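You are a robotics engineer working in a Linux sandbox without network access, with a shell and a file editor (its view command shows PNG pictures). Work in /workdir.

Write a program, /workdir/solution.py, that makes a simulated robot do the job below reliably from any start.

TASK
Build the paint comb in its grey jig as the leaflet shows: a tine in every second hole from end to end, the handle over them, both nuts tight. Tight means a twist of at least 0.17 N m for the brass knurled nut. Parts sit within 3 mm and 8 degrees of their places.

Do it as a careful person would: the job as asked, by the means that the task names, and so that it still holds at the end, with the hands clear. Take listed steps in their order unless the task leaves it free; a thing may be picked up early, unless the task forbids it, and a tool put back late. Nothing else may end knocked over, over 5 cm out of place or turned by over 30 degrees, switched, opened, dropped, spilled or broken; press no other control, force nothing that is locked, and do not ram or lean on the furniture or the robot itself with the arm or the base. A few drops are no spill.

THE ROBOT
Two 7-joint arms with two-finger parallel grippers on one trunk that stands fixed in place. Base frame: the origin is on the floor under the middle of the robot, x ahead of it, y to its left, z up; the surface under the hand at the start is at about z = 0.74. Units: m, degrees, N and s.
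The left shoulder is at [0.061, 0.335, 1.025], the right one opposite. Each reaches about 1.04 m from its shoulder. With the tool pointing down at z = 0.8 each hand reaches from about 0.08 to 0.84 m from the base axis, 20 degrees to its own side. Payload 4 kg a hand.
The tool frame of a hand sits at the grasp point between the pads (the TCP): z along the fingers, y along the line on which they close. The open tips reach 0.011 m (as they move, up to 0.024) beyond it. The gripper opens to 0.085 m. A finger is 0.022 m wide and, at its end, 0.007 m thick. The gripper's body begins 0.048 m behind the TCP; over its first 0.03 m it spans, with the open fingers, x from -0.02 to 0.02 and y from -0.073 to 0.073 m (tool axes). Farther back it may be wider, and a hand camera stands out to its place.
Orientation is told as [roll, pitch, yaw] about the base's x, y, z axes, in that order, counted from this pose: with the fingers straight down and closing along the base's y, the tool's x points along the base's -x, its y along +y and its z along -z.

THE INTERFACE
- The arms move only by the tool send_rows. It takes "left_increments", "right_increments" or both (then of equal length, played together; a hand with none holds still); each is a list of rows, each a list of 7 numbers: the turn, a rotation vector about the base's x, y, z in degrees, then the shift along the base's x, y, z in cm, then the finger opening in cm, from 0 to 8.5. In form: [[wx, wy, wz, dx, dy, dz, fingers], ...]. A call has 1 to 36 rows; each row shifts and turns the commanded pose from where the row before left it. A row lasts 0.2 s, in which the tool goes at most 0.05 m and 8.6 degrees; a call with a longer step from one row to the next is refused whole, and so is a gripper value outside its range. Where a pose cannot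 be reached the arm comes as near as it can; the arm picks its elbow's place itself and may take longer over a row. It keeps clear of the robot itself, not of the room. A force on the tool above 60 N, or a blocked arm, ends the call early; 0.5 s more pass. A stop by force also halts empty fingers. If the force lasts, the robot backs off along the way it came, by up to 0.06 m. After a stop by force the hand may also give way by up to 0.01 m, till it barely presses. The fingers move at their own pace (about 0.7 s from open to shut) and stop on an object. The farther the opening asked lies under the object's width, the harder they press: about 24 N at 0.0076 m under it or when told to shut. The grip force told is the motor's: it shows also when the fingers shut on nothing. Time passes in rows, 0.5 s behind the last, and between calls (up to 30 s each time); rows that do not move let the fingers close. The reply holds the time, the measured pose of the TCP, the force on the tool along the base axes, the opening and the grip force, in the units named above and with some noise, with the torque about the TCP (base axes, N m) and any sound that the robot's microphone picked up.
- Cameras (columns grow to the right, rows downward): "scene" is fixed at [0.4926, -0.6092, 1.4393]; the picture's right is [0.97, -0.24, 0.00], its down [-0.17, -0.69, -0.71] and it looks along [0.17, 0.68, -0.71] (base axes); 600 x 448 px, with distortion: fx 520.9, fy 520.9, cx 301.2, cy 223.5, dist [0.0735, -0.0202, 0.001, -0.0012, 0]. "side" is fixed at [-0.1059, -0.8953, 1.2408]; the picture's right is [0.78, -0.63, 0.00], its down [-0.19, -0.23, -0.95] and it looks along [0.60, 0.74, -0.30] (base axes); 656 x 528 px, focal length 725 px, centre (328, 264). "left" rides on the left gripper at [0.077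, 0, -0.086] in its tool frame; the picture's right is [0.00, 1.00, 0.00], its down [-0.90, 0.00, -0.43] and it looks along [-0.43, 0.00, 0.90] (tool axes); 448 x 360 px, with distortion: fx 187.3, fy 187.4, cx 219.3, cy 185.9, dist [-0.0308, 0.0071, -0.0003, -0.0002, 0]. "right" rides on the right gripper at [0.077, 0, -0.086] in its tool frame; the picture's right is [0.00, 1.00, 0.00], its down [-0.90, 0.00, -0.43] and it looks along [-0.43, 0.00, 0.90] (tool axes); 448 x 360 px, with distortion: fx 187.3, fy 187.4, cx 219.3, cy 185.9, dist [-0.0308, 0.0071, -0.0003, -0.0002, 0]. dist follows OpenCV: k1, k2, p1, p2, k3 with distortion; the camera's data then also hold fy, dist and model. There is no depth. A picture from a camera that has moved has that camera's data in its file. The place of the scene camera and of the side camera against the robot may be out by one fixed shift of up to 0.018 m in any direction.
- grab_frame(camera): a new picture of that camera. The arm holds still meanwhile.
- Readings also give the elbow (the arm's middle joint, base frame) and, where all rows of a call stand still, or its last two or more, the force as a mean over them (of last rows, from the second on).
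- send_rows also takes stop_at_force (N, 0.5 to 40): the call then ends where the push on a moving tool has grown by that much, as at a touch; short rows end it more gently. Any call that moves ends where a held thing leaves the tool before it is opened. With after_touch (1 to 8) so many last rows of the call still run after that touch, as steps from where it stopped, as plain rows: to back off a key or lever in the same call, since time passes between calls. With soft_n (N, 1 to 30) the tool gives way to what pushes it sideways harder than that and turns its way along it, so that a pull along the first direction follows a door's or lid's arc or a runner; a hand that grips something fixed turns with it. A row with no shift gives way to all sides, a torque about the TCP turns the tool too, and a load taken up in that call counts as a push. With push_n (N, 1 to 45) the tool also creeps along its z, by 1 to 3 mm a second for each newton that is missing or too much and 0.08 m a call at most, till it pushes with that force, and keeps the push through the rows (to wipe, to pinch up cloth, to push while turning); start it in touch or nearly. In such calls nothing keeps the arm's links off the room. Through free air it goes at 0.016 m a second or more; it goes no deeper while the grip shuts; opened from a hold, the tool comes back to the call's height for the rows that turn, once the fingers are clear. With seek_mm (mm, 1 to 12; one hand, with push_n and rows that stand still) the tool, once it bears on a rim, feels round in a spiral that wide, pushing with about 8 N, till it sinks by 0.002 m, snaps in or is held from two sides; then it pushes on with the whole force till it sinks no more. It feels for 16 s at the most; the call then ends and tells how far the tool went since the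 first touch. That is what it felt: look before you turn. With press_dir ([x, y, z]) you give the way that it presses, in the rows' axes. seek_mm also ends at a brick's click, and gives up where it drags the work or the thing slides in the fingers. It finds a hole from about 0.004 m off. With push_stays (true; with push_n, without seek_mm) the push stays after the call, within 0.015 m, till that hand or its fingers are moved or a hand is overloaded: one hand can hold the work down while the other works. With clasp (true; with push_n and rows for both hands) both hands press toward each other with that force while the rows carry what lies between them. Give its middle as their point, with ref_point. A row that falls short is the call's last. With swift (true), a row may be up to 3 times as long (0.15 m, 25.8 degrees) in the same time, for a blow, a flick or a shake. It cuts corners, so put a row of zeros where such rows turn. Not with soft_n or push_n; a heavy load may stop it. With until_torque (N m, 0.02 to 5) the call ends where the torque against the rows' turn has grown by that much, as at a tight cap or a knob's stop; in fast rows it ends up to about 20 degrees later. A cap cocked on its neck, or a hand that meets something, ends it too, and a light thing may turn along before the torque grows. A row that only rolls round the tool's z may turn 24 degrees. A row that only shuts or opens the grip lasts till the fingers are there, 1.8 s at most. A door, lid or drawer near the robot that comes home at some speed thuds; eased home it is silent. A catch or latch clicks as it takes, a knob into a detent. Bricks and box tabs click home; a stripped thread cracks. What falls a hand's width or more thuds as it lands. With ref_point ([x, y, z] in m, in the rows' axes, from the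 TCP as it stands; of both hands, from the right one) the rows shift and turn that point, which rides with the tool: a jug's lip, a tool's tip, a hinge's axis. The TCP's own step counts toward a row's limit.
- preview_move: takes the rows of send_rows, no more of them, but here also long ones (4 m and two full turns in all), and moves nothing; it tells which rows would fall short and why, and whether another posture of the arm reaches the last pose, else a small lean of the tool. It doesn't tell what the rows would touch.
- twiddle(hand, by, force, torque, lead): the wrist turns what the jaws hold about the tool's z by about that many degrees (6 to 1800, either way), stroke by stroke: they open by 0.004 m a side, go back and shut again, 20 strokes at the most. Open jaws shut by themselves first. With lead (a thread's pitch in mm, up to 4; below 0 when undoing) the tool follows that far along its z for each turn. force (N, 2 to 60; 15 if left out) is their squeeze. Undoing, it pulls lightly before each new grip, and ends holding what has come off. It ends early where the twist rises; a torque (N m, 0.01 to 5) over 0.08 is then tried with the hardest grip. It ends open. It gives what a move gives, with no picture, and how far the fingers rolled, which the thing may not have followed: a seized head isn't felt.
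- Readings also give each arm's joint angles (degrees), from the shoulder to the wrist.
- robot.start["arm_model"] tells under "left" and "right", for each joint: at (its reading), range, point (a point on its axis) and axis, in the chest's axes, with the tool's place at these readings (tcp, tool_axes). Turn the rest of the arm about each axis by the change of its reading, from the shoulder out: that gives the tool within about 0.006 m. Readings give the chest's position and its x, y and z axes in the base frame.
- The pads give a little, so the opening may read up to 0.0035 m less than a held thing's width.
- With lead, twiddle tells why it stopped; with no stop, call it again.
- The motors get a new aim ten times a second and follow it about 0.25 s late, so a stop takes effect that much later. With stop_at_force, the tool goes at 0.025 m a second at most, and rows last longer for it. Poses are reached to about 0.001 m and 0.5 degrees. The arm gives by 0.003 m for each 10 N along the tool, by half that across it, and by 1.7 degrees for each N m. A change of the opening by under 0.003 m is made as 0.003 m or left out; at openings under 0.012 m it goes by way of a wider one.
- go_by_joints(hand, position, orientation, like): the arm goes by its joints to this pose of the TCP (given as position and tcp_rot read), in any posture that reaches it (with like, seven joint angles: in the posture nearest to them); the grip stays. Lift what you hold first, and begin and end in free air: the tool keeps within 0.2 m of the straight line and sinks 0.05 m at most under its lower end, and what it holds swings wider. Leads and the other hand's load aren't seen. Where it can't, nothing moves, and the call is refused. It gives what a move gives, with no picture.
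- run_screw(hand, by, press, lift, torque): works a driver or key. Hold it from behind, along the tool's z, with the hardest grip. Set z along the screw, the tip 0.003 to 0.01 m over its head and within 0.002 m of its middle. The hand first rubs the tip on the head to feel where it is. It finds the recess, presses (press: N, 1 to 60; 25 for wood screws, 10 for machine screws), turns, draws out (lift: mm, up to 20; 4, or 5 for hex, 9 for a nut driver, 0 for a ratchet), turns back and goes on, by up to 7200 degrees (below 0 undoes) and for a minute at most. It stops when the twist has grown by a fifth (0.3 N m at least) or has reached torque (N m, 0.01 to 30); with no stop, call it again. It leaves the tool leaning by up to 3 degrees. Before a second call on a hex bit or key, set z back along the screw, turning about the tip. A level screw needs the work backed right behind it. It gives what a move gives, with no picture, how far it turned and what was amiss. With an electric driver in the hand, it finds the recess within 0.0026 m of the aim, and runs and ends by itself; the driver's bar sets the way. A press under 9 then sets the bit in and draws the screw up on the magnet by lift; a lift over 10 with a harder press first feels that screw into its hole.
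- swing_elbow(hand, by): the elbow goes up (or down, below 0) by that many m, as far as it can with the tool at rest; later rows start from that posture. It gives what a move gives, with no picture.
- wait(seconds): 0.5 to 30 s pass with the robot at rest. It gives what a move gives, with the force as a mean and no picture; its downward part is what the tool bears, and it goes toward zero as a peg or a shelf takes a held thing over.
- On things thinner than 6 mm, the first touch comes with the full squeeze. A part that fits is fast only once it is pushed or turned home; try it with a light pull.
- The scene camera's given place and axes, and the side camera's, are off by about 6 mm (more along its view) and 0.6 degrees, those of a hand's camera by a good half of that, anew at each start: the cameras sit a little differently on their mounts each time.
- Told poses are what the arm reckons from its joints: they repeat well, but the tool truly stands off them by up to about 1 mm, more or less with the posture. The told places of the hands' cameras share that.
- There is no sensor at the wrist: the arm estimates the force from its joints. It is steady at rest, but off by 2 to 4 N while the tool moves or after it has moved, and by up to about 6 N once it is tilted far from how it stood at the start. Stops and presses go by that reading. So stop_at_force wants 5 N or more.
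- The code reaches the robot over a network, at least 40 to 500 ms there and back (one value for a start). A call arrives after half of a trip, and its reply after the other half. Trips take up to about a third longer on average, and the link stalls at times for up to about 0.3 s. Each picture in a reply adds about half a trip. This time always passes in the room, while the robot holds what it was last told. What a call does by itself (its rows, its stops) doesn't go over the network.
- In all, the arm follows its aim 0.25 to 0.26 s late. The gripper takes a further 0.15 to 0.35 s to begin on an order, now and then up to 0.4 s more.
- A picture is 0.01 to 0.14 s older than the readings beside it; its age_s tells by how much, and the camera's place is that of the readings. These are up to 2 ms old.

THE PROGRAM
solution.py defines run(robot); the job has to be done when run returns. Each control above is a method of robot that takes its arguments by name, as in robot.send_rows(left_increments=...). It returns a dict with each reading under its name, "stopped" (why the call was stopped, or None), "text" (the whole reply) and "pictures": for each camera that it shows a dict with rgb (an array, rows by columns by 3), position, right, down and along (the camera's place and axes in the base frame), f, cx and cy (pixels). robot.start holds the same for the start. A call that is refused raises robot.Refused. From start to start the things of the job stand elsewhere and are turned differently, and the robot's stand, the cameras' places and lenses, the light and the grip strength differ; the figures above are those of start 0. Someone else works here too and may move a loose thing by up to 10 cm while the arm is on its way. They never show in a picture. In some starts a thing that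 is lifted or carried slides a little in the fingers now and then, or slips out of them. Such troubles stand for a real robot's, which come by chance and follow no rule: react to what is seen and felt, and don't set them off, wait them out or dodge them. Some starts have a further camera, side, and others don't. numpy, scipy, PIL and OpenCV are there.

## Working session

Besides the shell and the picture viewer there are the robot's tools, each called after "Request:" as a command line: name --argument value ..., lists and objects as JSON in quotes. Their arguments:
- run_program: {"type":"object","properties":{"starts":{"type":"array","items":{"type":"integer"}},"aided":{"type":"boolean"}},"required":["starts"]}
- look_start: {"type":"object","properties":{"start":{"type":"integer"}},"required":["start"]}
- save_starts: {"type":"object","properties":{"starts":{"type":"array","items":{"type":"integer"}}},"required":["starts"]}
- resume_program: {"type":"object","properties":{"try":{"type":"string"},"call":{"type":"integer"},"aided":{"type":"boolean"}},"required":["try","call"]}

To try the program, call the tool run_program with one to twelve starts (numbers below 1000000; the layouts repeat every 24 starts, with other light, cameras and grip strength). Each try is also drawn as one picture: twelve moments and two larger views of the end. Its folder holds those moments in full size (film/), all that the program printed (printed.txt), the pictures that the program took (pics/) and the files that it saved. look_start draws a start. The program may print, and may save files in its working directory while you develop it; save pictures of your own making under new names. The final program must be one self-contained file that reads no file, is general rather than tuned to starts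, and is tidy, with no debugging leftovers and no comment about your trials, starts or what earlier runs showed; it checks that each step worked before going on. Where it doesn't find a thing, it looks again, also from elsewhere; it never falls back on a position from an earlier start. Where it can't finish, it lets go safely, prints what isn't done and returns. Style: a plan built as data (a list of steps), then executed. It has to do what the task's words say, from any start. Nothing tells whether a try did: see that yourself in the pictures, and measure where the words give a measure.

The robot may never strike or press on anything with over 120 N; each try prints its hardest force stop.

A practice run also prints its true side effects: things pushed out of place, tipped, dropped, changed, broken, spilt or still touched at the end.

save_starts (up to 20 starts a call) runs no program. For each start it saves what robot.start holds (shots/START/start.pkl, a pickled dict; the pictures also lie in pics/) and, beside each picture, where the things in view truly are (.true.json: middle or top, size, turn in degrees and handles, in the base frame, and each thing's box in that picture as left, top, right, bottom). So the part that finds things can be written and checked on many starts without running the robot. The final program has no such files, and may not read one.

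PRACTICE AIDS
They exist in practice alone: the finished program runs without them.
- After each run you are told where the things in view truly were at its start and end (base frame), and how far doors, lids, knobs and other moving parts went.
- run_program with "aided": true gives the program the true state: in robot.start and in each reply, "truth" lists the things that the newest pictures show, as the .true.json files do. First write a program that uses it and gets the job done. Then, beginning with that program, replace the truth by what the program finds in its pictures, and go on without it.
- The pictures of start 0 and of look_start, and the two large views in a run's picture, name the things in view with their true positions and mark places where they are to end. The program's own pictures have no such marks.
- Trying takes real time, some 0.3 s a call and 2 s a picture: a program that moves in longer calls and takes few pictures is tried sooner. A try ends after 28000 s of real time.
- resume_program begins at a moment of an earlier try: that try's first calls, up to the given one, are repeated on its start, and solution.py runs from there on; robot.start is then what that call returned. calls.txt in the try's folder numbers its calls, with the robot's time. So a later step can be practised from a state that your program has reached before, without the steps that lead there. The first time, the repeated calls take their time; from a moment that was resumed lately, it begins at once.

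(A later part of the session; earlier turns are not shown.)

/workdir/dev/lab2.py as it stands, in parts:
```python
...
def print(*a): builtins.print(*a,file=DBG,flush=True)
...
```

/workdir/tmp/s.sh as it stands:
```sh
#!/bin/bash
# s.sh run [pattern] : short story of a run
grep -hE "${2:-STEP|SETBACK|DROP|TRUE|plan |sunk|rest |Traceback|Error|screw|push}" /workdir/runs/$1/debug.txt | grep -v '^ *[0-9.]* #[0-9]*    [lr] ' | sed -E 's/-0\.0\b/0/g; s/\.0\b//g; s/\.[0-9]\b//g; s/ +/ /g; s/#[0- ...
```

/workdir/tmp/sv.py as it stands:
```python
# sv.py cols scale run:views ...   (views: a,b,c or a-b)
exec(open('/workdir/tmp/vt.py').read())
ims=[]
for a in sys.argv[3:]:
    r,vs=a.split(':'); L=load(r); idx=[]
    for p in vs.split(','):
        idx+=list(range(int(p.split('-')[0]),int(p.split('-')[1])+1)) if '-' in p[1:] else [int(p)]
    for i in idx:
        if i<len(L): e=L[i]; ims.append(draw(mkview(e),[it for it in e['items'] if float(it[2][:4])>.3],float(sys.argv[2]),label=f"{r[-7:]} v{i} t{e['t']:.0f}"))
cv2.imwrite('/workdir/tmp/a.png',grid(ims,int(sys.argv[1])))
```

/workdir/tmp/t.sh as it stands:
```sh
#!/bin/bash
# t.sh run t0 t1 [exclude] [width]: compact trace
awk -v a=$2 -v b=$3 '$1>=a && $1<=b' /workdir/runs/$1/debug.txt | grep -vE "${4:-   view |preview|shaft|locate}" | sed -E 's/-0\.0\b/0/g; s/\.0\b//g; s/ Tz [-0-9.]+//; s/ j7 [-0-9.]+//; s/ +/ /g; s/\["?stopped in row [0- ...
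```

Request:
run_program --starts '[496,498,499,500,501,503,488,485,487,490,494,497]'

```text
start 496: the program ran to its end; ended at 688 s after 331 calls; force stops 0; side effects: none; picture: runs/032_start496/film.png
truly, at the start (base frame, m): grey comb jig middle [0.628, 0.15, 0.77], turned -90.0 degrees; drilled comb bar middle [0.568, 0.411, 0.772], turned -164.0 degrees; green-headed tine middle [0.531, -0.15, 0.78], turned -88.0 degrees; green-headed tine middle [0.581, -0.148, 0.78], turned -88.0 degrees; green-headed tine middle [0.631, -0.147, 0.78], turned -88.0 degrees; green-headed tine middle [0.681, -0.145, 0.78], turned -88.0 degrees; green-headed tine middle [0.731, -0.144, 0.78], turned -88.0 degrees; teal comb handle middle [0.595, 0.489, 0.771], turned 3.0 degrees; brass knurled nut middle [0.573, -0.189, 0.754], turned 85.0 degrees; brass knurled nut middle [0.676, -0.212, 0.754], turned 8.0 degrees; comb tine board middle [0.632, -0.192, 0.769], turned -88.0 degrees
truly, at the end (base frame, m): grey comb jig middle [0.628, 0.15, 0.77], turned -90.0 degrees; drilled comb bar middle [0.627, 0.15, 0.815], turned 90.0 degrees; green-headed tine middle [0.627, 0.08, 0.789], turned -103.0 degrees; green-headed tine middle [0.628, 0.15, 0.789], turned -62.0 degrees; green-headed tine middle [0.627, 0.22, 0.789], turned -134.0 degrees; green-headed tine middle [0.627, 0.185, 0.789], turned -61.0 degrees; green-headed tine middle [0.627, 0.115, 0.789], turned -75.0 degrees; teal comb handle middle [0.627, 0.15, 0.83], turned -90.0 degrees; brass knurled nut middle [0.627, 0.244, 0.832], turned 149.0 degrees; brass knurled nut middle [0.628, 0.056, 0.832], turned 23.0 degrees; comb bar board middle [0.598, 0.449, 0.744], turned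 -87.0 degrees
set the second nut on its stud: the fingers did not shut on the nut
The comb is built.

start 498: the program ran to its end; ended at 658 s after 326 calls; force stops 0; side effects: none; picture: runs/032_start498/film.png
truly, at the start (base frame, m): grey comb jig middle [0.678, 0.05, 0.77], turned -90.0 degrees; drilled comb bar middle [0.625, 0.311, 0.772], turned -12.0 degrees; green-headed tine middle [0.572, -0.182, 0.78], turned -91.0 degrees; green-headed tine middle [0.622, -0.183, 0.78], turned -91.0 degrees; green-headed tine middle [0.672, -0.183, 0.78], turned -91.0 degrees; green-headed tine middle [0.722, -0.184, 0.78], turned -91.0 degrees; green-headed tine middle [0.772, -0.185, 0.78], turned -91.0 degrees; teal comb handle middle [0.653, 0.435, 0.771], turned -148.0 degrees; brass knurled nut middle [0.621, -0.273, 0.754], turned -91.0 degrees; brass knurled nut middle [0.716, -0.218, 0.754], turned -91.0 degrees; comb tine board middle [0.671, -0.228, 0.769], turned -91.0 degrees; comb bar board middle [0.661, 0.374, 0.744], turned -96.0 degrees
truly, at the end (base frame, m): grey comb jig middle [0.678, 0.05, 0.77], turned -90.0 degrees; drilled comb bar middle [0.678, 0.049, 0.815], turned -90.0 degrees; green-headed tine middle [0.678, -0.02, 0.789], turned -39.0 degrees; green-headed tine middle [0.679, 0.049, 0.789], turned -87.0 degrees; green-headed tine middle [0.679, 0.119, 0.789], turned -136.0 degrees; green-headed tine middle [0.678, 0.085, 0.789], turned 150.0 degrees; green-headed tine middle [0.678, 0.014, 0.789], turned -74.0 degrees; teal comb handle middle [0.679, 0.049, 0.83], turned 90.0 degrees; brass knurled nut middle [0.678, -0.045, 0.832], turned -81.0 degrees; brass knurled nut middle [0.679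, 0.143, 0.832], turned -142.0 degrees; comb bar board middle [0.661, 0.374, 0.744], turned -96.0 degrees
The comb is built.

start 499: the program ran to its end; ended at 731 s after 320 calls; force stops 0; side effects: none; picture: runs/032_start499/film.png
truly, at the start (base frame, m): grey comb jig middle [0.628, 0.2, 0.77], turned -90.0 degrees; drilled comb bar middle [0.594, 0.397, 0.772], turned 18.0 degrees; green-headed tine middle [0.528, -0.055, 0.78], turned -90.0 degrees; green-headed tine middle [0.578, -0.055, 0.78], turned -90.0 degrees; green-headed tine middle [0.628, -0.055, 0.78], turned -90.0 degrees; green-headed tine middle [0.678, -0.055, 0.78], turned -90.0 degrees; green-headed tine middle [0.728, -0.055, 0.78], turned -90.0 degrees; teal comb handle middle [0.567, 0.563, 0.768], turned -55.0 degrees; brass knurled nut middle [0.578, -0.145, 0.754], turned -90.0 degrees; brass knurled nut middle [0.673, -0.015, 0.754], turned -155.0 degrees; comb tine board middle [0.628, -0.1, 0.769], turned -90.0 degrees; comb bar board middle [0.628, 0.5, 0.744], turned -90.0 degrees
truly, at the end (base frame, m): grey comb jig middle [0.628, 0.2, 0.77], turned -90.0 degrees; drilled comb bar middle [0.628, 0.201, 0.815], turned -90.0 degrees; green-headed tine middle [0.629, 0.166, 0.789], turned -74.0 degrees; green-headed tine middle [0.628, 0.236, 0.789], turned -73.0 degrees; green-headed tine middle [0.629, 0.27, 0.789], turned -146.0 degrees; green-headed tine middle [0.628, 0.201, 0.789], turned -66.0 degrees; green-headed tine middle [0.629, 0.131, 0.789], turned -45.0 degrees; teal comb handle middle [0.629, 0.201, 0.83], turned -90.0 degrees; brass knurled nut middle [0.628, 0.107, 0.832], turned -112.0 degrees; brass knurled nut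 middle [0.629, 0.295, 0.832], turned -72.0 degrees; comb bar board middle [0.628, 0.5, 0.744], turned -90.0 degrees
The comb is built.

start 500: the program ran to its end; ended at 674 s after 311 calls; force stops 0; side effects: none; picture: runs/032_start500/film.png
truly, at the start (base frame, m): grey comb jig middle [0.678, 0.2, 0.77], turned -90.0 degrees; drilled comb bar middle [0.685, 0.404, 0.772], turned 21.0 degrees; green-headed tine middle [0.571, -0.087, 0.78], turned -87.0 degrees; green-headed tine middle [0.621, -0.084, 0.78], turned -87.0 degrees; green-headed tine middle [0.671, -0.082, 0.78], turned -87.0 degrees; green-headed tine middle [0.721, -0.08, 0.78], turned -87.0 degrees; green-headed tine middle [0.771, -0.077, 0.78], turned -87.0 degrees; teal comb handle middle [0.673, 0.572, 0.771], turned -156.0 degrees; brass knurled nut middle [0.625, -0.174, 0.754], turned -87.0 degrees; brass knurled nut middle [0.725, -0.17, 0.754], turned -87.0 degrees; comb tine board middle [0.673, -0.127, 0.769], turned -87.0 degrees; comb bar board middle [0.653, 0.494, 0.744], turned -79.0 degrees
truly, at the end (base frame, m): grey comb jig middle [0.678, 0.2, 0.77], turned -90.0 degrees; drilled comb bar middle [0.677, 0.2, 0.815], turned -90.0 degrees; green-headed tine middle [0.678, 0.13, 0.789], turned -164.0 degrees; green-headed tine middle [0.677, 0.2, 0.789], turned -67.0 degrees; green-headed tine middle [0.677, 0.27, 0.789], turned -155.0 degrees; green-headed tine middle [0.677, 0.236, 0.789], turned -66.0 degrees; green-headed tine middle [0.678, 0.165, 0.789], turned -74.0 degrees; teal comb handle middle [0.677, 0.201, 0.83], turned 90.0 degrees; brass knurled nut middle [0.678, 0.106, 0.832], turned -69.0 degrees; brass knurled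 nut middle [0.677, 0.294, 0.832], turned -77.0 degrees; comb bar board middle [0.653, 0.494, 0.744], turned -79.0 degrees
The comb is built.

start 501: the program ran to its end; ended at 754 s after 344 calls; force stops 0; side effects: none; picture: runs/032_start501/film.png
truly, at the start (base frame, m): grey comb jig middle [0.628, 0.15, 0.77], turned -90.0 degrees; drilled comb bar middle [0.647, 0.327, 0.77], turned -7.0 degrees; green-headed tine middle [0.529, -0.087, 0.78], turned -91.0 degrees; green-headed tine middle [0.579, -0.088, 0.78], turned -91.0 degrees; green-headed tine middle [0.629, -0.089, 0.78], turned -91.0 degrees; green-headed tine middle [0.679, -0.09, 0.78], turned -91.0 degrees; green-headed tine middle [0.729, -0.092, 0.78], turned -91.0 degrees; teal comb handle middle [0.643, 0.574, 0.768], turned -112.0 degrees; brass knurled nut middle [0.582, -0.051, 0.754], turned -94.0 degrees; brass knurled nut middle [0.687, -0.151, 0.754], turned 126.0 degrees; comb tine board middle [0.628, -0.134, 0.769], turned -91.0 degrees; comb bar board middle [0.614, 0.45, 0.744], turned -87.0 degrees; comb leaflet middle [0.893, 0.15, 0.873], turned -90.0 degrees
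truly, at the end (base frame, m): grey comb jig middle [0.628, 0.15, 0.77], turned -90.0 degrees; drilled comb bar middle [0.628, 0.151, 0.815], turned -90.0 degrees; green-headed tine middle [0.628, 0.115, 0.789], turned -75.0 degrees; green-headed tine middle [0.627, 0.185, 0.789], turned -74.0 degrees; green-headed tine middle [0.627, 0.22, 0.789], turned 165.0 degrees; green-headed tine middle [0.627, 0.15, 0.789], turned -49.0 degrees; green-headed tine middle [0.628, 0.081, 0.789], turned -28.0 degrees; teal comb handle middle [0.627, 0.151, 0.83], turned 90.0 degrees; brass knurled nut middle [0.627, 0.245, 0.832], turned -37.0 degrees; brass knurled nut middle [0.628, 0.057, 0.832], turned 79.0 degrees; comb bar board middle [0.614, 0.45, 0.744], turned -87.0 degrees
The comb is built.

start 503: the program ran to its end; ended at 850 s after 429 calls; force stops 0; side effects: none; picture: runs/032_start503/film.png
truly, at the start (base frame, m): grey comb jig middle [0.728, 0.15, 0.77], turned -90.0 degrees; drilled comb bar middle [0.684, 0.381, 0.772], turned 6.0 degrees; green-headed tine middle [0.629, -0.134, 0.78], turned -92.0 degrees; green-headed tine middle [0.678, -0.136, 0.78], turned -92.0 degrees; green-headed tine middle [0.728, -0.137, 0.78], turned -92.0 degrees; green-headed tine middle [0.778, -0.139, 0.78], turned -92.0 degrees; green-headed tine middle [0.828, -0.141, 0.78], turned -92.0 degrees; teal comb handle middle [0.715, 0.558, 0.768], turned 75.0 degrees; brass knurled nut middle [0.676, -0.226, 0.754], turned -92.0 degrees; brass knurled nut middle [0.775, -0.229, 0.754], turned -92.0 degrees; comb tine board middle [0.727, -0.182, 0.769], turned -92.0 degrees; comb bar board middle [0.678, 0.431, 0.744], turned -84.0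 degrees
truly, at the end (base frame, m): grey comb jig middle [0.728, 0.15, 0.77], turned -90.0 degrees; drilled comb bar middle [0.728, 0.15, 0.815], turned -90.0 degrees; green-headed tine middle [0.727, 0.114, 0.789], turned -78.0 degrees; green-headed tine middle [0.727, 0.185, 0.789], turned -72.0 degrees; green-headed tine middle [0.727, 0.22, 0.789], turned 47.0 degrees; green-headed tine middle [0.728, 0.149, 0.789], turned -99.0 degrees; green-headed tine middle [0.728, 0.079, 0.789], turned -45.0 degrees; teal comb handle middle [0.727, 0.149, 0.83], turned -90.0 degrees; brass knurled nut middle [0.728, 0.056, 0.832], turned -87.0 degrees; brass knurled nut middle [0.727, 0.244, 0.832], turned -75.0 degrees; comb bar board middle [0.678, 0.431, 0.744], turned -84.0 degrees
set the handle over the tines: the handle slipped out of the fingers
set the first nut on its stud: the nut slipped out of the fingers
set the first nut on its stud: the left arm was stopped: stopped in row 1 (left hand): the held thing left the tool; the commanded pose is now the measured one
set the first nut on its stud: the nut is not seen in its seat
The comb is built.

start 488: the program ran to its end; ended at 807 s after 360 calls; force stops 0; side effects: none; picture: runs/032_start488/film.png
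truly, at the start (base frame, m): grey comb jig middle [0.684, 0.16, 0.77], turned 21.0 degrees; drilled comb bar middle [0.671, 0.466, 0.772], turned -1.0 degrees; green-headed tine middle [0.575, -0.073, 0.78], turned -93.0 degrees; green-headed tine middle [0.625, -0.076, 0.78], turned -93.0 degrees; green-headed tine middle [0.675, -0.079, 0.78], turned -93.0 degrees; green-headed tine middle [0.725, -0.082, 0.78], turned -93.0 degrees; green-headed tine middle [0.775, -0.085, 0.78], turned -93.0 degrees; teal comb handle middle [0.645, 0.554, 0.771], turned -25.0 degrees; brass knurled nut middle [0.618, -0.146, 0.754], turned -28.0 degrees; brass knurled nut middle [0.729, -0.142, 0.754], turned -115.0 degrees; comb tine board middle [0.672, -0.124, 0.769], turned -93.0 degrees
truly, at the end (base frame, m): grey comb jig middle [0.684, 0.16, 0.77], turned 21.0 degrees; drilled comb bar middle [0.683, 0.16, 0.815], turned 21.0 degrees; green-headed tine middle [0.749, 0.184, 0.789], turned 3.0 degrees; green-headed tine middle [0.618, 0.134, 0.789], turned -40.0 degrees; green-headed tine middle [0.651, 0.147, 0.789], turned -121.0 degrees; green-headed tine middle [0.683, 0.16, 0.789], turned -52.0 degrees; green-headed tine middle [0.716, 0.172, 0.789], turned 146.0 degrees; teal comb handle middle [0.683, 0.159, 0.83], turned 21.0 degrees; brass knurled nut middle [0.596, 0.126, 0.832], turned -13.0 degrees; brass knurled nut middle [0.771, 0.193, 0.832], turned -115.0 degrees; comb bar board middle [0.672, 0.516, 0.744], turned -91.0 degrees
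The comb is built.

start 485: the program ran to its end; ended at 835 s after 372 calls; force stops 0; side effects: none; picture: runs/032_start485/film.png
truly, at the start (base frame, m): grey comb jig middle [0.668, 0.065, 0.77], turned 166.0 degrees; drilled comb bar middle [0.632, 0.348, 0.772], turned 172.0 degrees; green-headed tine middle [0.578, -0.105, 0.78], turned -90.0 degrees; green-headed tine middle [0.628, -0.105, 0.78], turned -90.0 degrees; green-headed tine middle [0.678, -0.105, 0.78], turned -90.0 degrees; green-headed tine middle [0.728, -0.105, 0.78], turned -90.0 degrees; green-headed tine middle [0.778, -0.105, 0.78], turned -90.0 degrees; teal comb handle middle [0.664, 0.543, 0.771], turned 177.0 degrees; brass knurled nut middle [0.628, -0.195, 0.754], turned -90.0 degrees; brass knurled nut middle [0.742, -0.064, 0.754], turned -54.0 degrees; comb tine board middle [0.678, -0.15, 0.769], turned -90.0 degrees
truly, at the end (base frame, m): grey comb jig middle [0.668, 0.065, 0.77], turned 166.0 degrees; drilled comb bar middle [0.668, 0.065, 0.815], turned 166.0 degrees; green-headed tine middle [0.6, 0.082, 0.789], turned -59.0 degrees; green-headed tine middle [0.635, 0.074, 0.789], turned -89.0 degrees; green-headed tine middle [0.668, 0.066, 0.789], turned -64.0 degrees; green-headed tine middle [0.702, 0.057, 0.789], turned -119.0 degrees; green-headed tine middle [0.736, 0.048, 0.789], turned -90.0 degrees; teal comb handle middle [0.669, 0.065, 0.83], turned 166.0 degrees; brass knurled nut middle [0.759, 0.042, 0.832], turned -111.0 degrees; brass knurled nut middle [0.577, 0.088, 0.832], turned -19.0 degrees; comb bar board middle [0.662, 0.449, 0.744], turned -100.0 degrees
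The comb is built.

start 487: the program ran to its end; ended at 1179 s after 573 calls; force stops 1, the hardest at 60 N; side effects: none; picture: runs/032_start487/film.png
truly, at the start (base frame, m): grey comb jig middle [0.728, 0.1, 0.77], turned -90.0 degrees; drilled comb bar middle [0.73, 0.299, 0.772], turned -6.0 degrees; green-headed tine middle [0.622, -0.146, 0.78], turned -100.0 degrees; green-headed tine middle [0.671, -0.155, 0.78], turned -100.0 degrees; green-headed tine middle [0.72, -0.163, 0.78], turned -100.0 degrees; green-headed tine middle [0.769, -0.172, 0.78], turned -100.0 degrees; green-headed tine middle [0.819, -0.18, 0.78], turned -100.0 degrees; teal comb handle middle [0.677, 0.495, 0.768], turned -29.0 degrees; brass knurled nut middle [0.673, -0.209, 0.754], turned 128.0 degrees; brass knurled nut middle [0.768, -0.231, 0.754], turned -94.0 degrees; comb tine board middle [0.712, -0.208, 0.769], turned -100.0 degrees; comb bar board middle [0.727, 0.394, 0.744], turned -89.0 degrees
truly, at the end (base frame, m): grey comb jig middle [0.728, 0.1, 0.77], turned -90.0 degrees; drilled comb bar middle [0.728, 0.1, 0.815], turned -90.0 degrees; green-headed tine middle [0.728, 0.099, 0.789], turned -77.0 degrees; green-headed tine middle [0.727, 0.17, 0.789], turned -165.0 degrees; green-headed tine middle [0.727, 0.134, 0.789], turned -104.0 degrees; green-headed tine middle [0.727, 0.065, 0.789], turned -74.0 degrees; green-headed tine middle [0.728, 0.03, 0.789], turned -12.0 degrees; teal comb handle middle [0.728, 0.099, 0.83], turned -90.0 degrees; brass knurled nut middle [0.727, 0.194, 0.832], turned 108.0 degrees; brass knurled nut middle [0.728, 0.006, 0.832], turned -118.0 degrees; comb bar board middle [0.727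, 0.394, 0.744], turned -89.0 degrees
put a tine into hole 9: the tine slipped out of the fingers
put a tine into hole 9: the fingers did not shut on the tine
put a tine into hole 9: the fingers did not shut on the tine
put a tine into hole 9: the fingers did not shut on the tine
put a tine into hole 9: the right arm was stopped: stopped in row 1 (right hand): the force on the tool passed its limit at 60 N (the readings are from after the stop); the commanded pose is now the measured one
put a tine into hole 9: the right arm fell short
put a tine into hole 9: the fingers did not shut on the tine
put a tine into hole 9: the tine was laid down for a better grip
set the first nut on its stud: the nut slipped out of the fingers
The comb is built.

start 490: the program ran to its end; ended at 809 s after 363 calls; force stops 0; side effects: none; picture: runs/032_start490/film.png
truly, at the start (base frame, m): grey comb jig middle [0.677, 0.07, 0.77], turned -177.0 degrees; drilled comb bar middle [0.615, 0.375, 0.772], turned 108.0 degrees; green-headed tine middle [0.565, -0.075, 0.78], turned -90.0 degrees; green-headed tine middle [0.615, -0.075, 0.78], turned -90.0 degrees; green-headed tine middle [0.665, -0.075, 0.78], turned -90.0 degrees; green-headed tine middle [0.715, -0.075, 0.78], turned -90.0 degrees; green-headed tine middle [0.765, -0.075, 0.78], turned -90.0 degrees; teal comb handle middle [0.756, 0.466, 0.768], turned 89.0 degrees; brass knurled nut middle [0.615, -0.165, 0.754], turned -90.0 degrees; brass knurled nut middle [0.715, -0.125, 0.754], turned -70.0 degrees; comb tine board middle [0.665, -0.12, 0.769], turned -90.0 degrees
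truly, at the end (base frame, m): grey comb jig middle [0.677, 0.07, 0.77], turned -177.0 degrees; drilled comb bar middle [0.678, 0.07, 0.815], turned -177.0 degrees; green-headed tine middle [0.747, 0.075, 0.789], turned -35.0 degrees; green-headed tine middle [0.608, 0.067, 0.789], turned -61.0 degrees; green-headed tine middle [0.642, 0.068, 0.789], turned -130.0 degrees; green-headed tine middle [0.677, 0.071, 0.789], turned -72.0 degrees; green-headed tine middle [0.712, 0.073, 0.789], turned -68.0 degrees; teal comb handle middle [0.677, 0.07, 0.83], turned 3.0 degrees; brass knurled nut middle [0.771, 0.075, 0.832], turned -109.0 degrees; brass knurled nut middle [0.584, 0.065, 0.832], turned -105.0 degrees; comb bar board middle [0.647, 0.484, 0.744], turned -79.0 degrees
The comb is built.

start 494: the program ran to its end; ended at 741 s after 349 calls; force stops 0; side effects: none; picture: runs/032_start494/film.png
truly, at the start (base frame, m): grey comb jig middle [0.678, 0.15, 0.77], turned -90.0 degrees; drilled comb bar middle [0.679, 0.423, 0.772], turned 2.0 degrees; green-headed tine middle [0.572, -0.117, 0.78], turned -95.0 degrees; green-headed tine middle [0.622, -0.121, 0.78], turned -95.0 degrees; green-headed tine middle [0.672, -0.125, 0.78], turned -95.0 degrees; green-headed tine middle [0.722, -0.129, 0.78], turned -95.0 degrees; green-headed tine middle [0.771, -0.132, 0.78], turned -95.0 degrees; teal comb handle middle [0.616, 0.575, 0.768], turned -143.0 degrees; brass knurled nut middle [0.616, -0.025, 0.745], turned -24.0 degrees; brass knurled nut middle [0.714, -0.218, 0.754], turned -95.0 degrees; comb tine board middle [0.668, -0.169, 0.769], turned -95.0 degrees
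truly, at the end (base frame, m): grey comb jig middle [0.678, 0.15, 0.77], turned -90.0 degrees; drilled comb bar middle [0.678, 0.151, 0.815], turned -90.0 degrees; green-headed tine middle [0.677, 0.116, 0.789], turned 61.0 degrees; green-headed tine middle [0.677, 0.186, 0.789], turned -75.0 degrees; green-headed tine middle [0.678, 0.22, 0.789], turned -135.0 degrees; green-headed tine middle [0.678, 0.151, 0.789], turned -94.0 degrees; green-headed tine middle [0.678, 0.08, 0.789], turned -2.0 degrees; teal comb handle middle [0.678, 0.152, 0.83], turned 90.0 degrees; brass knurled nut middle [0.677, 0.245, 0.832], turned -31.0 degrees; brass knurled nut middle [0.678, 0.057, 0.832], turned -86.0 degrees; comb bar board middle [0.639, 0.456, 0.744], turned -94.0 degrees
put a tine into hole 3: the tine slipped out of the fingers
The comb is built.

start 497: the program ran to its end; ended at 1285 s after 631 calls; force stops 0; side effects: none; picture: runs/032_start497/film.png
truly, at the start (base frame, m): grey comb jig middle [0.628, 0.25, 0.77], turned -90.0 degrees; drilled comb bar middle [0.563, 0.54, 0.772], turned 179.0 degrees; green-headed tine middle [0.552, -0.054, 0.78], turned -88.0 degrees; green-headed tine middle [0.602, -0.052, 0.78], turned -88.0 degrees; green-headed tine middle [0.652, -0.051, 0.78], turned -88.0 degrees; green-headed tine middle [0.702, -0.049, 0.78], turned -88.0 degrees; green-headed tine middle [0.752, -0.047, 0.78], turned -88.0 degrees; teal comb handle middle [0.593, 0.598, 0.771], turned 177.0 degrees; brass knurled nut middle [0.605, -0.142, 0.754], turned -88.0 degrees; brass knurled nut middle [0.705, -0.139, 0.754], turned -88.0 degrees; comb tine board middle [0.653, -0.096, 0.769], turned -88.0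 degrees; comb leaflet middle [0.893, 0.259, 0.873], turned -92.0 degrees
truly, at the end (base frame, m): grey comb jig middle [0.628, 0.25, 0.77], turned -90.0 degrees; drilled comb bar middle [0.628, 0.25, 0.815], turned 90.0 degrees; green-headed tine middle [0.628, 0.216, 0.789], turned -136.0 degrees; green-headed tine middle [0.628, 0.285, 0.789], turned -61.0 degrees; green-headed tine middle [0.628, 0.321, 0.789], turned -15.0 degrees; green-headed tine middle [0.628, 0.251, 0.789], turned -49.0 degrees; green-headed tine middle [0.628, 0.18, 0.789], turned -13.0 degrees; teal comb handle middle [0.631, 0.253, 0.848], turned 91.0 degrees; brass knurled nut middle [0.628, 0.345, 0.839], turned -73.0 degrees; brass knurled nut middle [0.705, -0.139, 0.754], turned -88.0 degrees; comb bar board middle [0.617, 0.567, 0.744], turned -88.0 degrees
set the handle over the tines: the handle is not where it was seen
tighten the first nut: the jig was not found
tighten the first nut: the fingers did not come down round the nut
tighten the first nut: the fingers did not come down round the nut
tighten the first nut: the fingers did not come down round the nut
tighten the first nut: the jig was not found
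tighten the first nut: the jig was not found
tighten the first nut: the jig was not found
tighten the first nut: the jig was not found
tighten the first nut: the jig was not found
tighten the first nut: the jig was not found
tighten the first nut: the jig was not found
tighten the first nut: the jig was not found
tighten the first nut: the jig was not found
tighten the first nut: the jig was not found
tighten the first nut: the jig was not found
tighten the first nut: the jig was not found
tighten the first nut: the jig was not found
tighten the first nut: the jig was not found
tighten the first nut: the jig was not found
tighten the first nut: the jig was not found
Not done: tighten the first nut; set the second nut on its stud; tighten the second nut
```

```bash
cd /workdir; tmp/s.sh 032_start497 "STEP|SETBACK|plan |sunk|rest |screw|sits|stud|held|aim" | sed -n '/STEP 9/,$p' | head -50
```

```text
 228 STEP 9 set the handle over the tines
 228 plan handle (593 597 748|176 0 0) 7 (left, (593 597 796|176 0 0))
 236 !! the handle is not where it was seen
 250 plan handle (668 590 748|176 0 0) 3 (left, (668 590 796|176 0 0))
 268 held handle (0 -0 0|0 -0 0) 1 abs (0 -0 -46|0 -0 0)
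 269 held handle (-0 0 0|-0 -0 0) 1 abs (-0 -0 -45|-0 -0 0)
 271 aim handle 0 off (0 0 38|-0 0 0)
 278 sunk handle 0
 295 sits handle (1 0 -0|-0 -0 0) 0.95
 295 STEP 10 set the first nut on its stud
 295 plan nut (605 -143 749|0 0 0) 7 (left, (603 -142 776|165 -5 0))
 312 held nut (0 0 1|0 0 0) 0.82 abs (0 0 -25|0 4 0)
 312 stud (629 343 827|-90 0 0) 0.81 (-0 0 0|0 0 0)
 316 aim nut 0 off (0 -0 13|0 0 0)
 320 sunk nut 0
 333 sits nut (-0 -1 0|0 0 0) 0.82
 333 STEP 11 tighten the first nut
 333 screw left 0 280
 383 !! the jig was not found
 383 screw left 0 280
 400 !! the fingers did not come down round the nut
 400 screw left 0 280
 407 !! the fingers did not come down round the nut
 407 screw left 0 280
 415 !! the fingers did not come down round the nut
 415 screw left 0 280
 461 !! the jig was not found
 461 screw left 0 280
 516 !! the jig was not found
 516 screw left 0 280
 571 !! the jig was not found
 571 screw left 0 280
 626 !! the jig was not found
 626 screw left 0 280
 680 !! the jig was not found
 680 screw left 0 280
 735 !! the jig was not found
 735 screw left 0 280
 790 !! the jig was not found
 790 screw left 0 280
 845 !! the jig was not found
 845 screw left 0 280
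 899 !! the jig was not found
 899 screw left 0 280
 954 !! the jig was not found
 954 screw left 0 280
1009 !! the jig was not found
1009 screw left 0 280
1063 !! the jig was not found
1063 screw left 0 280
```

View /workdir/runs/032_start497/film.png

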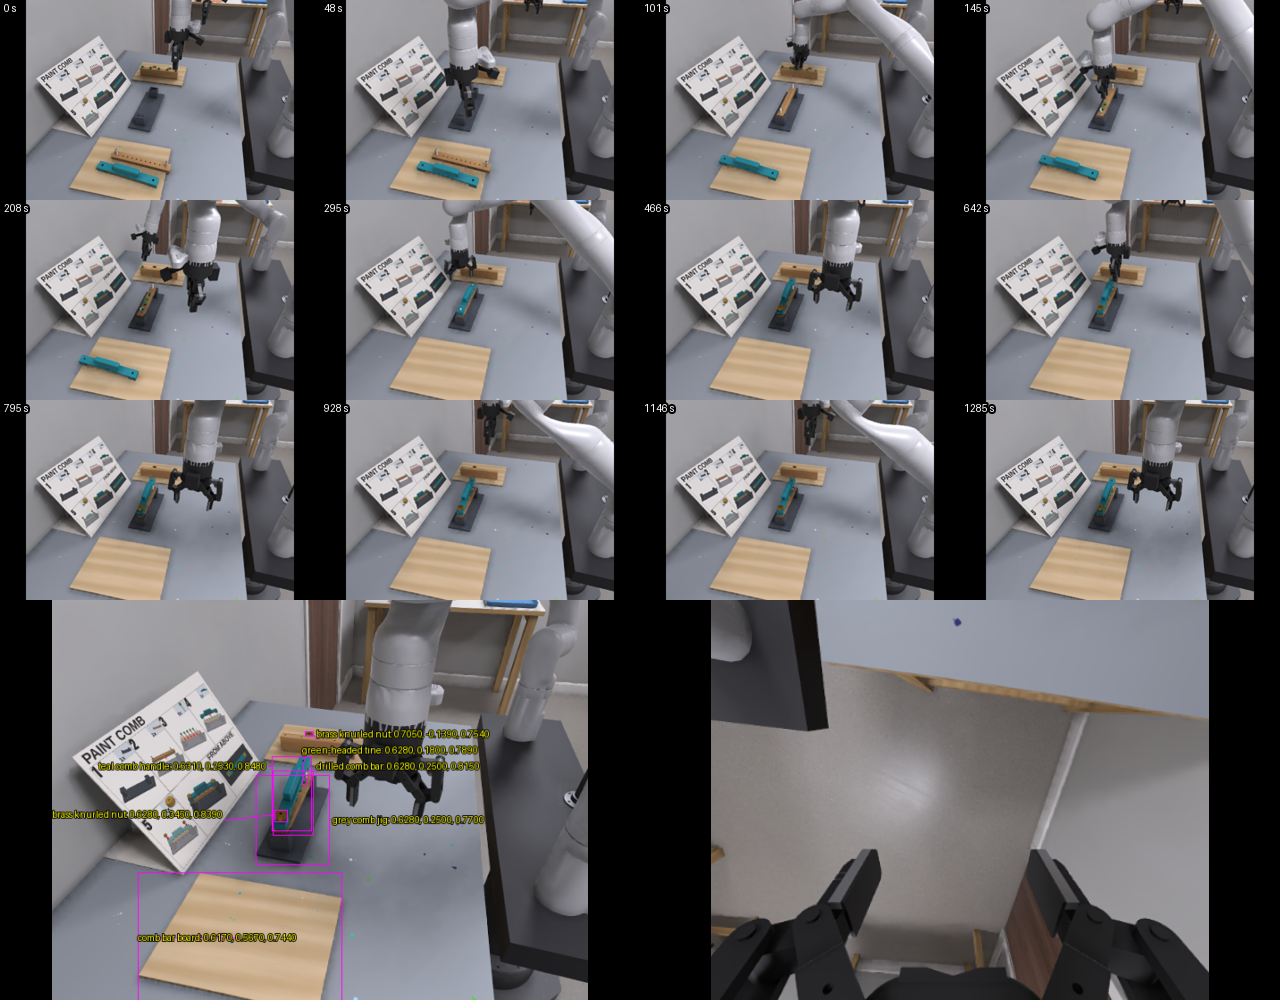

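```bash
cd /workdir; tmp/t.sh 032_start497 312 402 "preview|shaft|locate" 190 | head -90
```

```text
 312.4 #193 l 19 (604.8 344.5 880.2|-179.9 -4.1 0) e[-0.2 0.5 0.2 0.1 0.4 0] F [0 0 0] w 0.0244 20.4 
 312.4 #194 view 53
 312.4 #194 held nut (0 0.7 1.2|0 0 0) 0.82 abs (0.2 0.7 -25.6|0 4.5 0)
 312.4 #194 work (628.8 249.1 792|-90.2 0 0) 0.75 0.84 (1.2 -0.1 0|-0.2 0 0)
 312.4 #194 stud (629.3 343.8 827|-90.2 0 0) 0.81 (-0.7 0.1 0|0 0 0)
 313.8 #195 l 3 (626.2 344.9 873.1|-179.9 -4.1 0) e[-0.8 -0.1 0.1 0.1 0.4 0] F [-0.37, 0.74, 0] w 0.0244 21.3 
 315 #196 l 3 (627.9 345.1 872.9|-179.9 -4.1 0) e[0.9 0.1 -0.1 0.1 0.4 0] F [-0 1 0] w 0.0244 20.7 
 316.2 #197 l 3 (626.9 344.7 872.9|-179.9 -4.1 0) e[-0.1 -0.3 -0.1 0.1 0.4 0] F [-0 0 0] w 0.0244 20.4 
 316.2 #197 aim nut 0 off (0.8 -0.2 13.2|0.3 0.4 0)
 319.1 #198 l 11 (627.3 345.9 860|-179.9 -4.1 0.1) e[0.3 0.9 8 0.1 0.4 0.1] F [0, 1.3, 0.8] w 0.0244 20.5 8 STOP
 320.7 #199 l 5 (626.8 345.8 859.9|-179.8 -4.6 0.1) e[-0.2 0.8 7.9 0.2 -0.1 0.1] F [0 1 1] w 0.0244 20.4 8 STOP
 320.7 #199 sunk nut 0.2
 321.5 #200 l 1 (627.3 344.8 860.2|-179.8 -4.4 0.1) e[0.3 -1.2 -0.8 0.2 0.1 0.1] F [0 0 -1] w 0.0244 20.9 
 322.7 #201 l 1 (627.2 344.8 860.9|-179.8 -4.4 0.1) e[0.2 -1.2 -0.1 0.2 0.1 0.1] F [-0 -0 -0] w 0.0328 0.1 
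 323.9 #202 l 2 (627 345.3 891|-179.8 -4.5 0.1) e[0 -0.7 0 0.2 0 0.1] F [-0.7, 0.5, 0] w 0.0324 0.1 
 325.1 #203 l 3 (628.9 343.2 900.1|-179.8 -4.4 0.1) e[-0.1 -0.8 0.1 0.2 0.1 0.1] F [0 0 0] w 0.0328 0.1 
 325.1 #204 view 54
 325.1 #204 work (633.3 251.5 792|-90.1 0 0) 0.41 0 (-1.8 4.4 0|0.2 0 0)
 327.8 #205 l 9 (682.5 290.5 890|136.2 0 0.1) e[-0.5 -1.5 0 0.2 0 0.1] F [1 0 -0] w 0.0853 0 
 327.8 #206 view 55
 333.3 #207 l 24 (575 394.7 889.6|-43.8 0 0) e[0 -1.3 -0.4 0.2 0 0] F [0 0 -0] w 0.0853 0 
 333.3 #208 view 56
 333.3 #208 sits nut (-0.6 -1.1 0|0 0 0) 0.82
 333.3 #208 STEP 11 tighten the first nut
 333.3 #208 screw left 0 280
 335.1 #209 l 5 (629.2 342.4 902.8|-38.8 0.2 0) e[0.2 -1.6 -0.2 0.2 0.2 0] F [0 0 0] w 0.0392 0 
 335.1 #210 view 57
 335.1 #210 work (634.1 248.2 792|-87.6 0 0) 0.57 0.56 (1.6 5.2 0|2.6 0 0)
 340 #211 l 20 (579.9 249.4 950.6|-179.8 -0.2 0) e[0.9 -0.6 0.6 0.2 -0.2 0] F [0 1 0] w 0.0392 0 
 340 #212 view 58
 340 #212 work (628.7 234.6 792|-88.8 0 0) 0.46 0.66 (-2.8 -0.1 0|-0.8 0 0)
 340 #212 work (626.9 249.5 792|-90.5 0 0) 0.5 0.26 (0.3 -2 0|-0.3 0 0)
 340 #212 work (628.7 234.7 792|-88.8 0 0) 0.44 0.66 (-0.1 0 0|0 0 0)
 346.7 #213 l 21 (530.4 248.4 1000.1|27.7 0.2 -0.1) e[1.4 -1.6 0.1 0.2 0.2 -0.1] F [0 -0 0] w 0.0853 0.3 
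 346.7 #214 view 59
 346.7 #214 work (634.1 246.4 792|-89.9 0 0) 0.38 0.1 (-1.3 31.8 0|6.1 0 0)
 346.7 #214 work (632.7 251.5 792|-89.5 0 0) 0.53 0.1 (-9.9 -7.7 0|-5.5 0 0)
 346.7 #214 work (632.8 251.2 792|-89.6 0 0) 0.53 0.1 (-1.5 3.9 0|0.6 0 0)
 346.7 #214 work (633 251.4 792|-89.7 0 0) 0.52 0.11 (-2.3 3.5 0|0.5 0 0)
 346.7 #214 work (632.9 250.8 792|-89.6 0 0) 0.52 0.1 (-1.3 3.5 0|0.5 0 0)
 350.1 #215 l 6 (591.2 359.5 1049.4|27.7 -0.1 0) e[1.2 -0.5 -0.6 0.2 -0.1 0] F [0 2 0] w 0.0853 0.1 
 350.1 #216 view 60
 350.1 #216 work (636.6 252.7 792|-85.6 0 0) 0.42 0.6 (-28.3 -1.6 0|2.4 0 0)
 350.1 #216 work (634.4 251.8 792|-87.4 0 0) 0.54 0.38 (-2 5.5 0|2.8 0 0)
 350.1 #216 work (634.4 251.5 792|-87.3 0 0) 0.54 0.36 (1 -2.3 0|-1.8 0 0)
 354.2 #217 l 9 (560.9 99 1049.2|0.3 -0.2 0) e[0.9 -1 -0.8 0.3 -0.2 0] F [0 0 0] w 0.0853 0 
 354.2 #218 view 61
 354.2 #218 work (634.3 252.7 792|-89.3 0 0) 0.37 0.15 (-10.5 22.1 0|2.7 0 0)
 354.2 #218 work (639.4 253.8 792|-84.3 0 0) 0.45 0.83 (-1.8 0.7 0|-0.3 0 0)
 354.2 #218 work (634 252.9 792|-88.4 0 0) 0.53 0.2 (-3.1 5.1 0|1.8 0 0)
 354.2 #218 work (633.9 253.1 792|-88.4 0 0) 0.52 0.22 (-4.4 5.1 0|2 0 0)
 354.2 #218 work (639.4 254.1 792|-84.4 0 0) 0.45 0.8 (-0.3 0 0|-0.1 0 0)
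 359.2 #219 l 15 (561.2 619.4 1049|54.6 -0.1 0.1) e[1.2 -0.6 -1 0.1 -0.1 0.1] F [0 1 -0] w 0.0853 0 
 359.2 #220 view 62
 359.2 #220 work (540 907.8 792|179.9 0 0) 0.38 0 (0.2 -6.4 0|-0.1 0 0)
 359.2 #220 work (628.2 248.1 792|-89.9 0 0) 0.38 0 (1.6 -0.7 0|0.4 0 0)
 359.2 #220 work (540.1 907.8 792|179.9 0 0) 0.39 0 (-0.1 0 0|0 0 0)
 363.3 #221 l 12 (421.1 249.2 1049.7|11.7 0.2 -0.1) e[1.1 -0.8 -0.3 0.2 0.2 -0.1] F [0 0 0] w 0.0853 0.1 
 363.3 #222 view 63
 363.3 #222 work (633.6 248.2 792|-90.5 0 0) 0.53 0.11 (-0.1 29.6 0|1.5 0 0)
 363.3 #222 work (646.3 253.3 792|-80.8 0 0) 0.42 0.49 (6.2 4.8 0|-4.8 0 0)
 363.3 #222 work (631.5 250.4 792|-89.6 0 0) 0.55 0.14 (-0.6 2.6 0|0.6 0 0)
 363.3 #222 work (631.5 250.6 792|-89.6 0 0) 0.55 0.14 (-1.5 1.6 0|0.5 0 0)
 363.3 #222 work (646.2 254.3 792|-80.8 0 0) 0.47 0.61 (-0.2 -0.1 0|-0.2 0 0)
 367.4 #223 l 11 (410.9 479.6 1019.8|82.5 -0.1 0) e[0.9 -0.4 -0.2 0 -0.1 0] F [0 1 -0] w 0.0853 0.1 
 372.8 #224 r 24 (579.5 -149.5 1049.5|-5.2 0.1 0.1) e[-0.5 0.5 -0.5 0.3 0.1 0.1] F [-0 0 -1] w 0.0853 0 
 372.8 #225 view 64
 372.8 #225 work (626.7 251 792|-90.1 0 0) 0.49 0 (-10.9 -12.5 0|-2.1 0 0)
 372.8 #225 work (626.7 251 792|-90.1 0 0) 0.5 0 (-1.3 -2.2 0|0.1 0 0)
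 372.8 #225 work (626.7 251 792|-90.1 0 0) 0.4 0 (-12.6 20.8 0|-9.7 0 0)
 372.8 #225 work (626.7 251 792|-90.1 0 0) 0.5 0 (0 0 0|0 0 0)
 375.9 #226 r 8 (539.5 80.2 1049.4|16.2 0.1 -0.1) e[-0.5 0.2 -0.6 0.2 0.1 -0.1] F [-0 1 -0] w 0.0853 0.1 
 375.9 #227 view 65
 375.9 #227 work (637.9 257.8 792|-83.1 0 0) 0.47 0.92 (-3.2 3 0|-3.1 0 0)
 375.9 #227 work (624.5 156.1 792|-90.5 0 0) 0.46 0 (20.9 -22.3 0|-6.5 0 0)
 375.9 #227 work (632.4 251.7 792|-88.5 0 0) 0.55 0.17 (-1.9 3.5 0|1.7 0 0)
 375.9 #227 work (633.1 251.4 792|-90.1 0 0) 0.48 0.1 (-1 17.1 0|-6.1 0 0)
 375.9 #227 work (637.7 259 792|-83 0 0) 0.46 0.86 (-1.2 -0.1 0|0.1 0 0)
 380.2 #228 r 14 (578.4 -360.3 1049.3|-27.7 0 0) e[-1.6 -0.3 -0.7 0.3 0 0] F [-1 -1 -0] w 0.0853 0.1 
 380.2 #229 view 66
 383.3 #230 r 10 (418.4 -100.1 1049.4|8 0 -0.1) e[-1.6 -0.1 -0.6 0 0 -0.1] F [0 0 -1] w 0.0853 0.1 
 383.3 #231 view 67
 383.3 #231 work (626.8 248.2 792|-89.5 0 0) 0.44 0.04 (-13.4 -5.4 0|-9.5 0 0)
 383.3 #231 work (627.6 249.2 792|-89.9 0 0) 0.47 0.11 (0.6 -1.3 0|0.4 0 0)
 383.3 #231 work (630 248.9 792|-90.7 0 0) 0.44 0.06 (13.1 13.1 0|-1.3 0 0)
 383.3 #231 work (627.6 249.2 792|-89.9 0 0) 0.5 0.1 (-1.5 0.3 0|0.1 0 0)
 383.3 #231 SETBACK tighten the first nut the jig was not found
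 383.3 #231 screw left 0 280
 387.2 #232 r 13 (411 -479.4 1021.3|-82.5 -0.1 -0.1) e[1 0.6 1.3 0 -0.1 -0.1] F [-0 1 -2] w 0.0853 0 
 394 #233 l 31 (628.7 343.4 903.8|-39.2 -0.1 -0.1) e[-0.3 -0.6 0.8 -0.2 -0.1 -0.1] F [-0 1 -0] w 0.0384 0 
```

```bash
cd /workdir; python tmp/sv.py 2 1.4 032_start497:53,54,55,56
```

```text
(no output)
```

View /workdir/tmp/a.png

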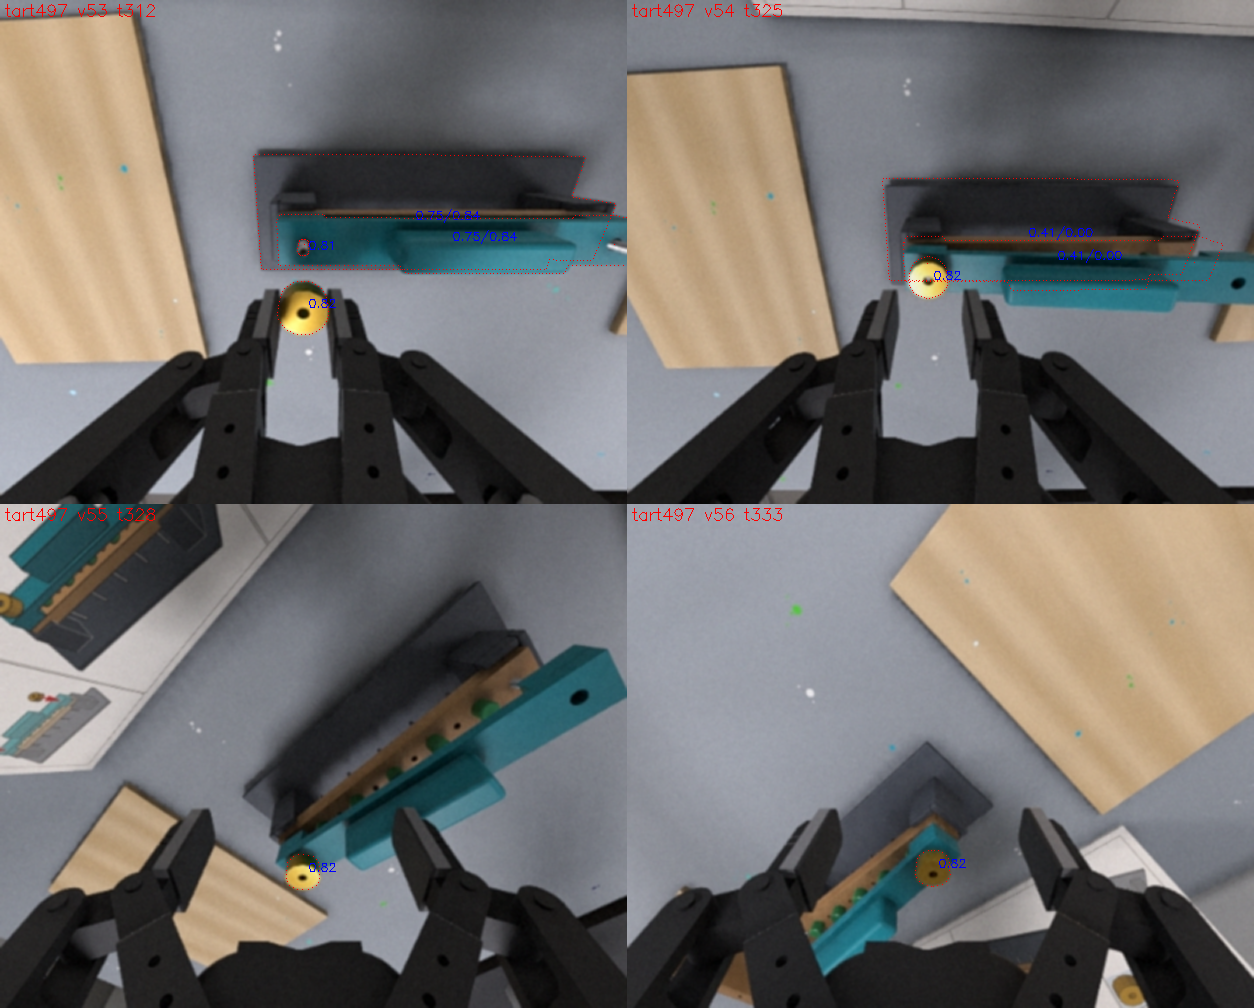

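```bash
cd /workdir; cat > solution.py <<'E'
import numpy as np
def run(robot):
    def look(tag):
        r=robot.grab_frame(camera='scene'); T=r.get('truth') or []
        print(tag,r['t'],r['left_position'],r['left_ft_force'],[(t['name'].split()[-1],t['centre'],t['tilt']) for t in T if t['name'].split()[-1] in('handle','nut','bar')])
        robot.grab_frame(camera='left')
    look('start')
    def go(rows,**o):
        r=robot.send_rows(left_increments=rows,**o); print(r['stopped'],[l[:200] for l in r['text'].split('\n') if not l.startswith(('left','right','chest','t:'))]); look('after')
    g=1.45
    go([[0,0,0,0,0,-0.16,g]]*5,stop_at_force=8)
    go([[0,0,0,0,0,0.1,g]])
    go([[0,0,0,0,0,0,3.24]])
    go([[0,0,0,0,0,1.5,3.24]]*2)
E
sed -n 195,204p runs/032_start497/calls.txt
```

```text
195 313.8 s send_rows
196 315.0 s send_rows
197 316.2 s send_rows
198 319.1 s send_rows
199 320.7 s send_rows
200 321.5 s send_rows
201 322.7 s send_rows
202 323.9 s send_rows
203 325.1 s send_rows
204 325.2 s grab_frame
```

Request:
resume_program --try "032_start497" --call 198 --aided true

```text
start 497: the program crashed; ended at 319 s after 1 calls; force stops 0; side effects: cb nut0 is still touched; picture: runs/033_start497/film.png
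truly, at the start (base frame, m): grey comb jig middle [0.628, 0.25, 0.77], turned -90.0 degrees; drilled comb bar middle [0.563, 0.54, 0.772], turned 179.0 degrees; green-headed tine middle [0.552, -0.054, 0.78], turned -88.0 degrees; green-headed tine middle [0.602, -0.052, 0.78], turned -88.0 degrees; green-headed tine middle [0.652, -0.051, 0.78], turned -88.0 degrees; green-headed tine middle [0.702, -0.049, 0.78], turned -88.0 degrees; green-headed tine middle [0.752, -0.047, 0.78], turned -88.0 degrees; teal comb handle middle [0.593, 0.598, 0.771], turned 177.0 degrees; brass knurled nut middle [0.605, -0.142, 0.754], turned -88.0 degrees; brass knurled nut middle [0.705, -0.139, 0.754], turned -88.0 degrees; comb tine board middle [0.653, -0.096, 0.769], turned -88.0 degrees; comb leaflet middle [0.893, 0.259, 0.873], turned -92.0 degrees
truly, at the end (base frame, m): grey comb jig middle [0.628, 0.25, 0.77], turned -90.0 degrees; drilled comb bar middle [0.626, 0.251, 0.82], turned 89.0 degrees; green-headed tine middle [0.625, 0.215, 0.796], turned -109.0 degrees; green-headed tine middle [0.626, 0.284, 0.793], turned -36.0 degrees; green-headed tine middle [0.627, 0.32, 0.791], turned -27.0 degrees; green-headed tine middle [0.625, 0.249, 0.794], turned -74.0 degrees; green-headed tine middle [0.624, 0.18, 0.797], turned 44.0 degrees; teal comb handle middle [0.628, 0.255, 0.853], turned 90.0 degrees; brass knurled nut middle [0.628, 0.346, 0.839], turned -75.0 degrees; brass knurled nut middle [0.705, -0.139, 0.754], turned -88.0 degrees; comb bar board middle [0.617, 0.567, 0.744], turned -88.0 degrees; comb leaflet middle [0.893, 0.259, 0.873], turned -92.0 degrees; comb tine board middle [0.653, -0.096, 0.769], turned -88.0 degrees
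Traceback (most recent call last):
  File "solution.py", line 7, in run
    look('start')
    ~~~~^^^^^^^^^
  File "solution.py", line 5, in look
    print(tag,r['t'],r['left_position'],r['left_ft_force'],[(t['name'].split()[-1],t['centre'],t['tilt']) for t in T if t['name'].split()[-1] in('handle','nut','bar')])
              ~^^^^^
KeyError: 't'
```

```bash
cd /workdir; cat > dev/nutlab.py <<'E'
import numpy as np
def run(robot):
    S={'r':robot.start,'g':1.45}
    def look(tag):
        p=robot.grab_frame(camera='scene'); T=p.get('truth') or []; r=S['r']
        T=[t for t in T if t['name'].split()[-1] in('handle','nut','bar') and t['centre'][1]>.2]
        print(tag,np.round(np.array(r['left_position'])*1e3,1).tolist(),r['left_ft_force'],'STOP' if r['stopped'] else '',' '.join('%s%s/%s'%(t['name'].split()[-1],np.round(np.array(t['centre'])*1e3).astype(int).tolist(),t['tilt']) for t in T))
    def go(dx,dy,dz,n=1,tag='',**o):
        S['r']=robot.send_rows(left_increments=[[0,0,0,dx/10/n,dy/10/n,dz/10/n,S['g']]]*n+([] if o else [[0,0,0,0,0,0,S['g']]]),**o); look(tag or 'd(%g %g %g)'%(dx,dy,dz))
    look('start')
    script(go,S)
E
cat dev/nutlab.py > solution.py; cat >> solution.py <<'E'
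def script(go,S):
    go(0,0,-6,3)
    for i in range(9): go(0,0,-1)
    go(0,0,15,8)
E
```

```text
(no output)
```

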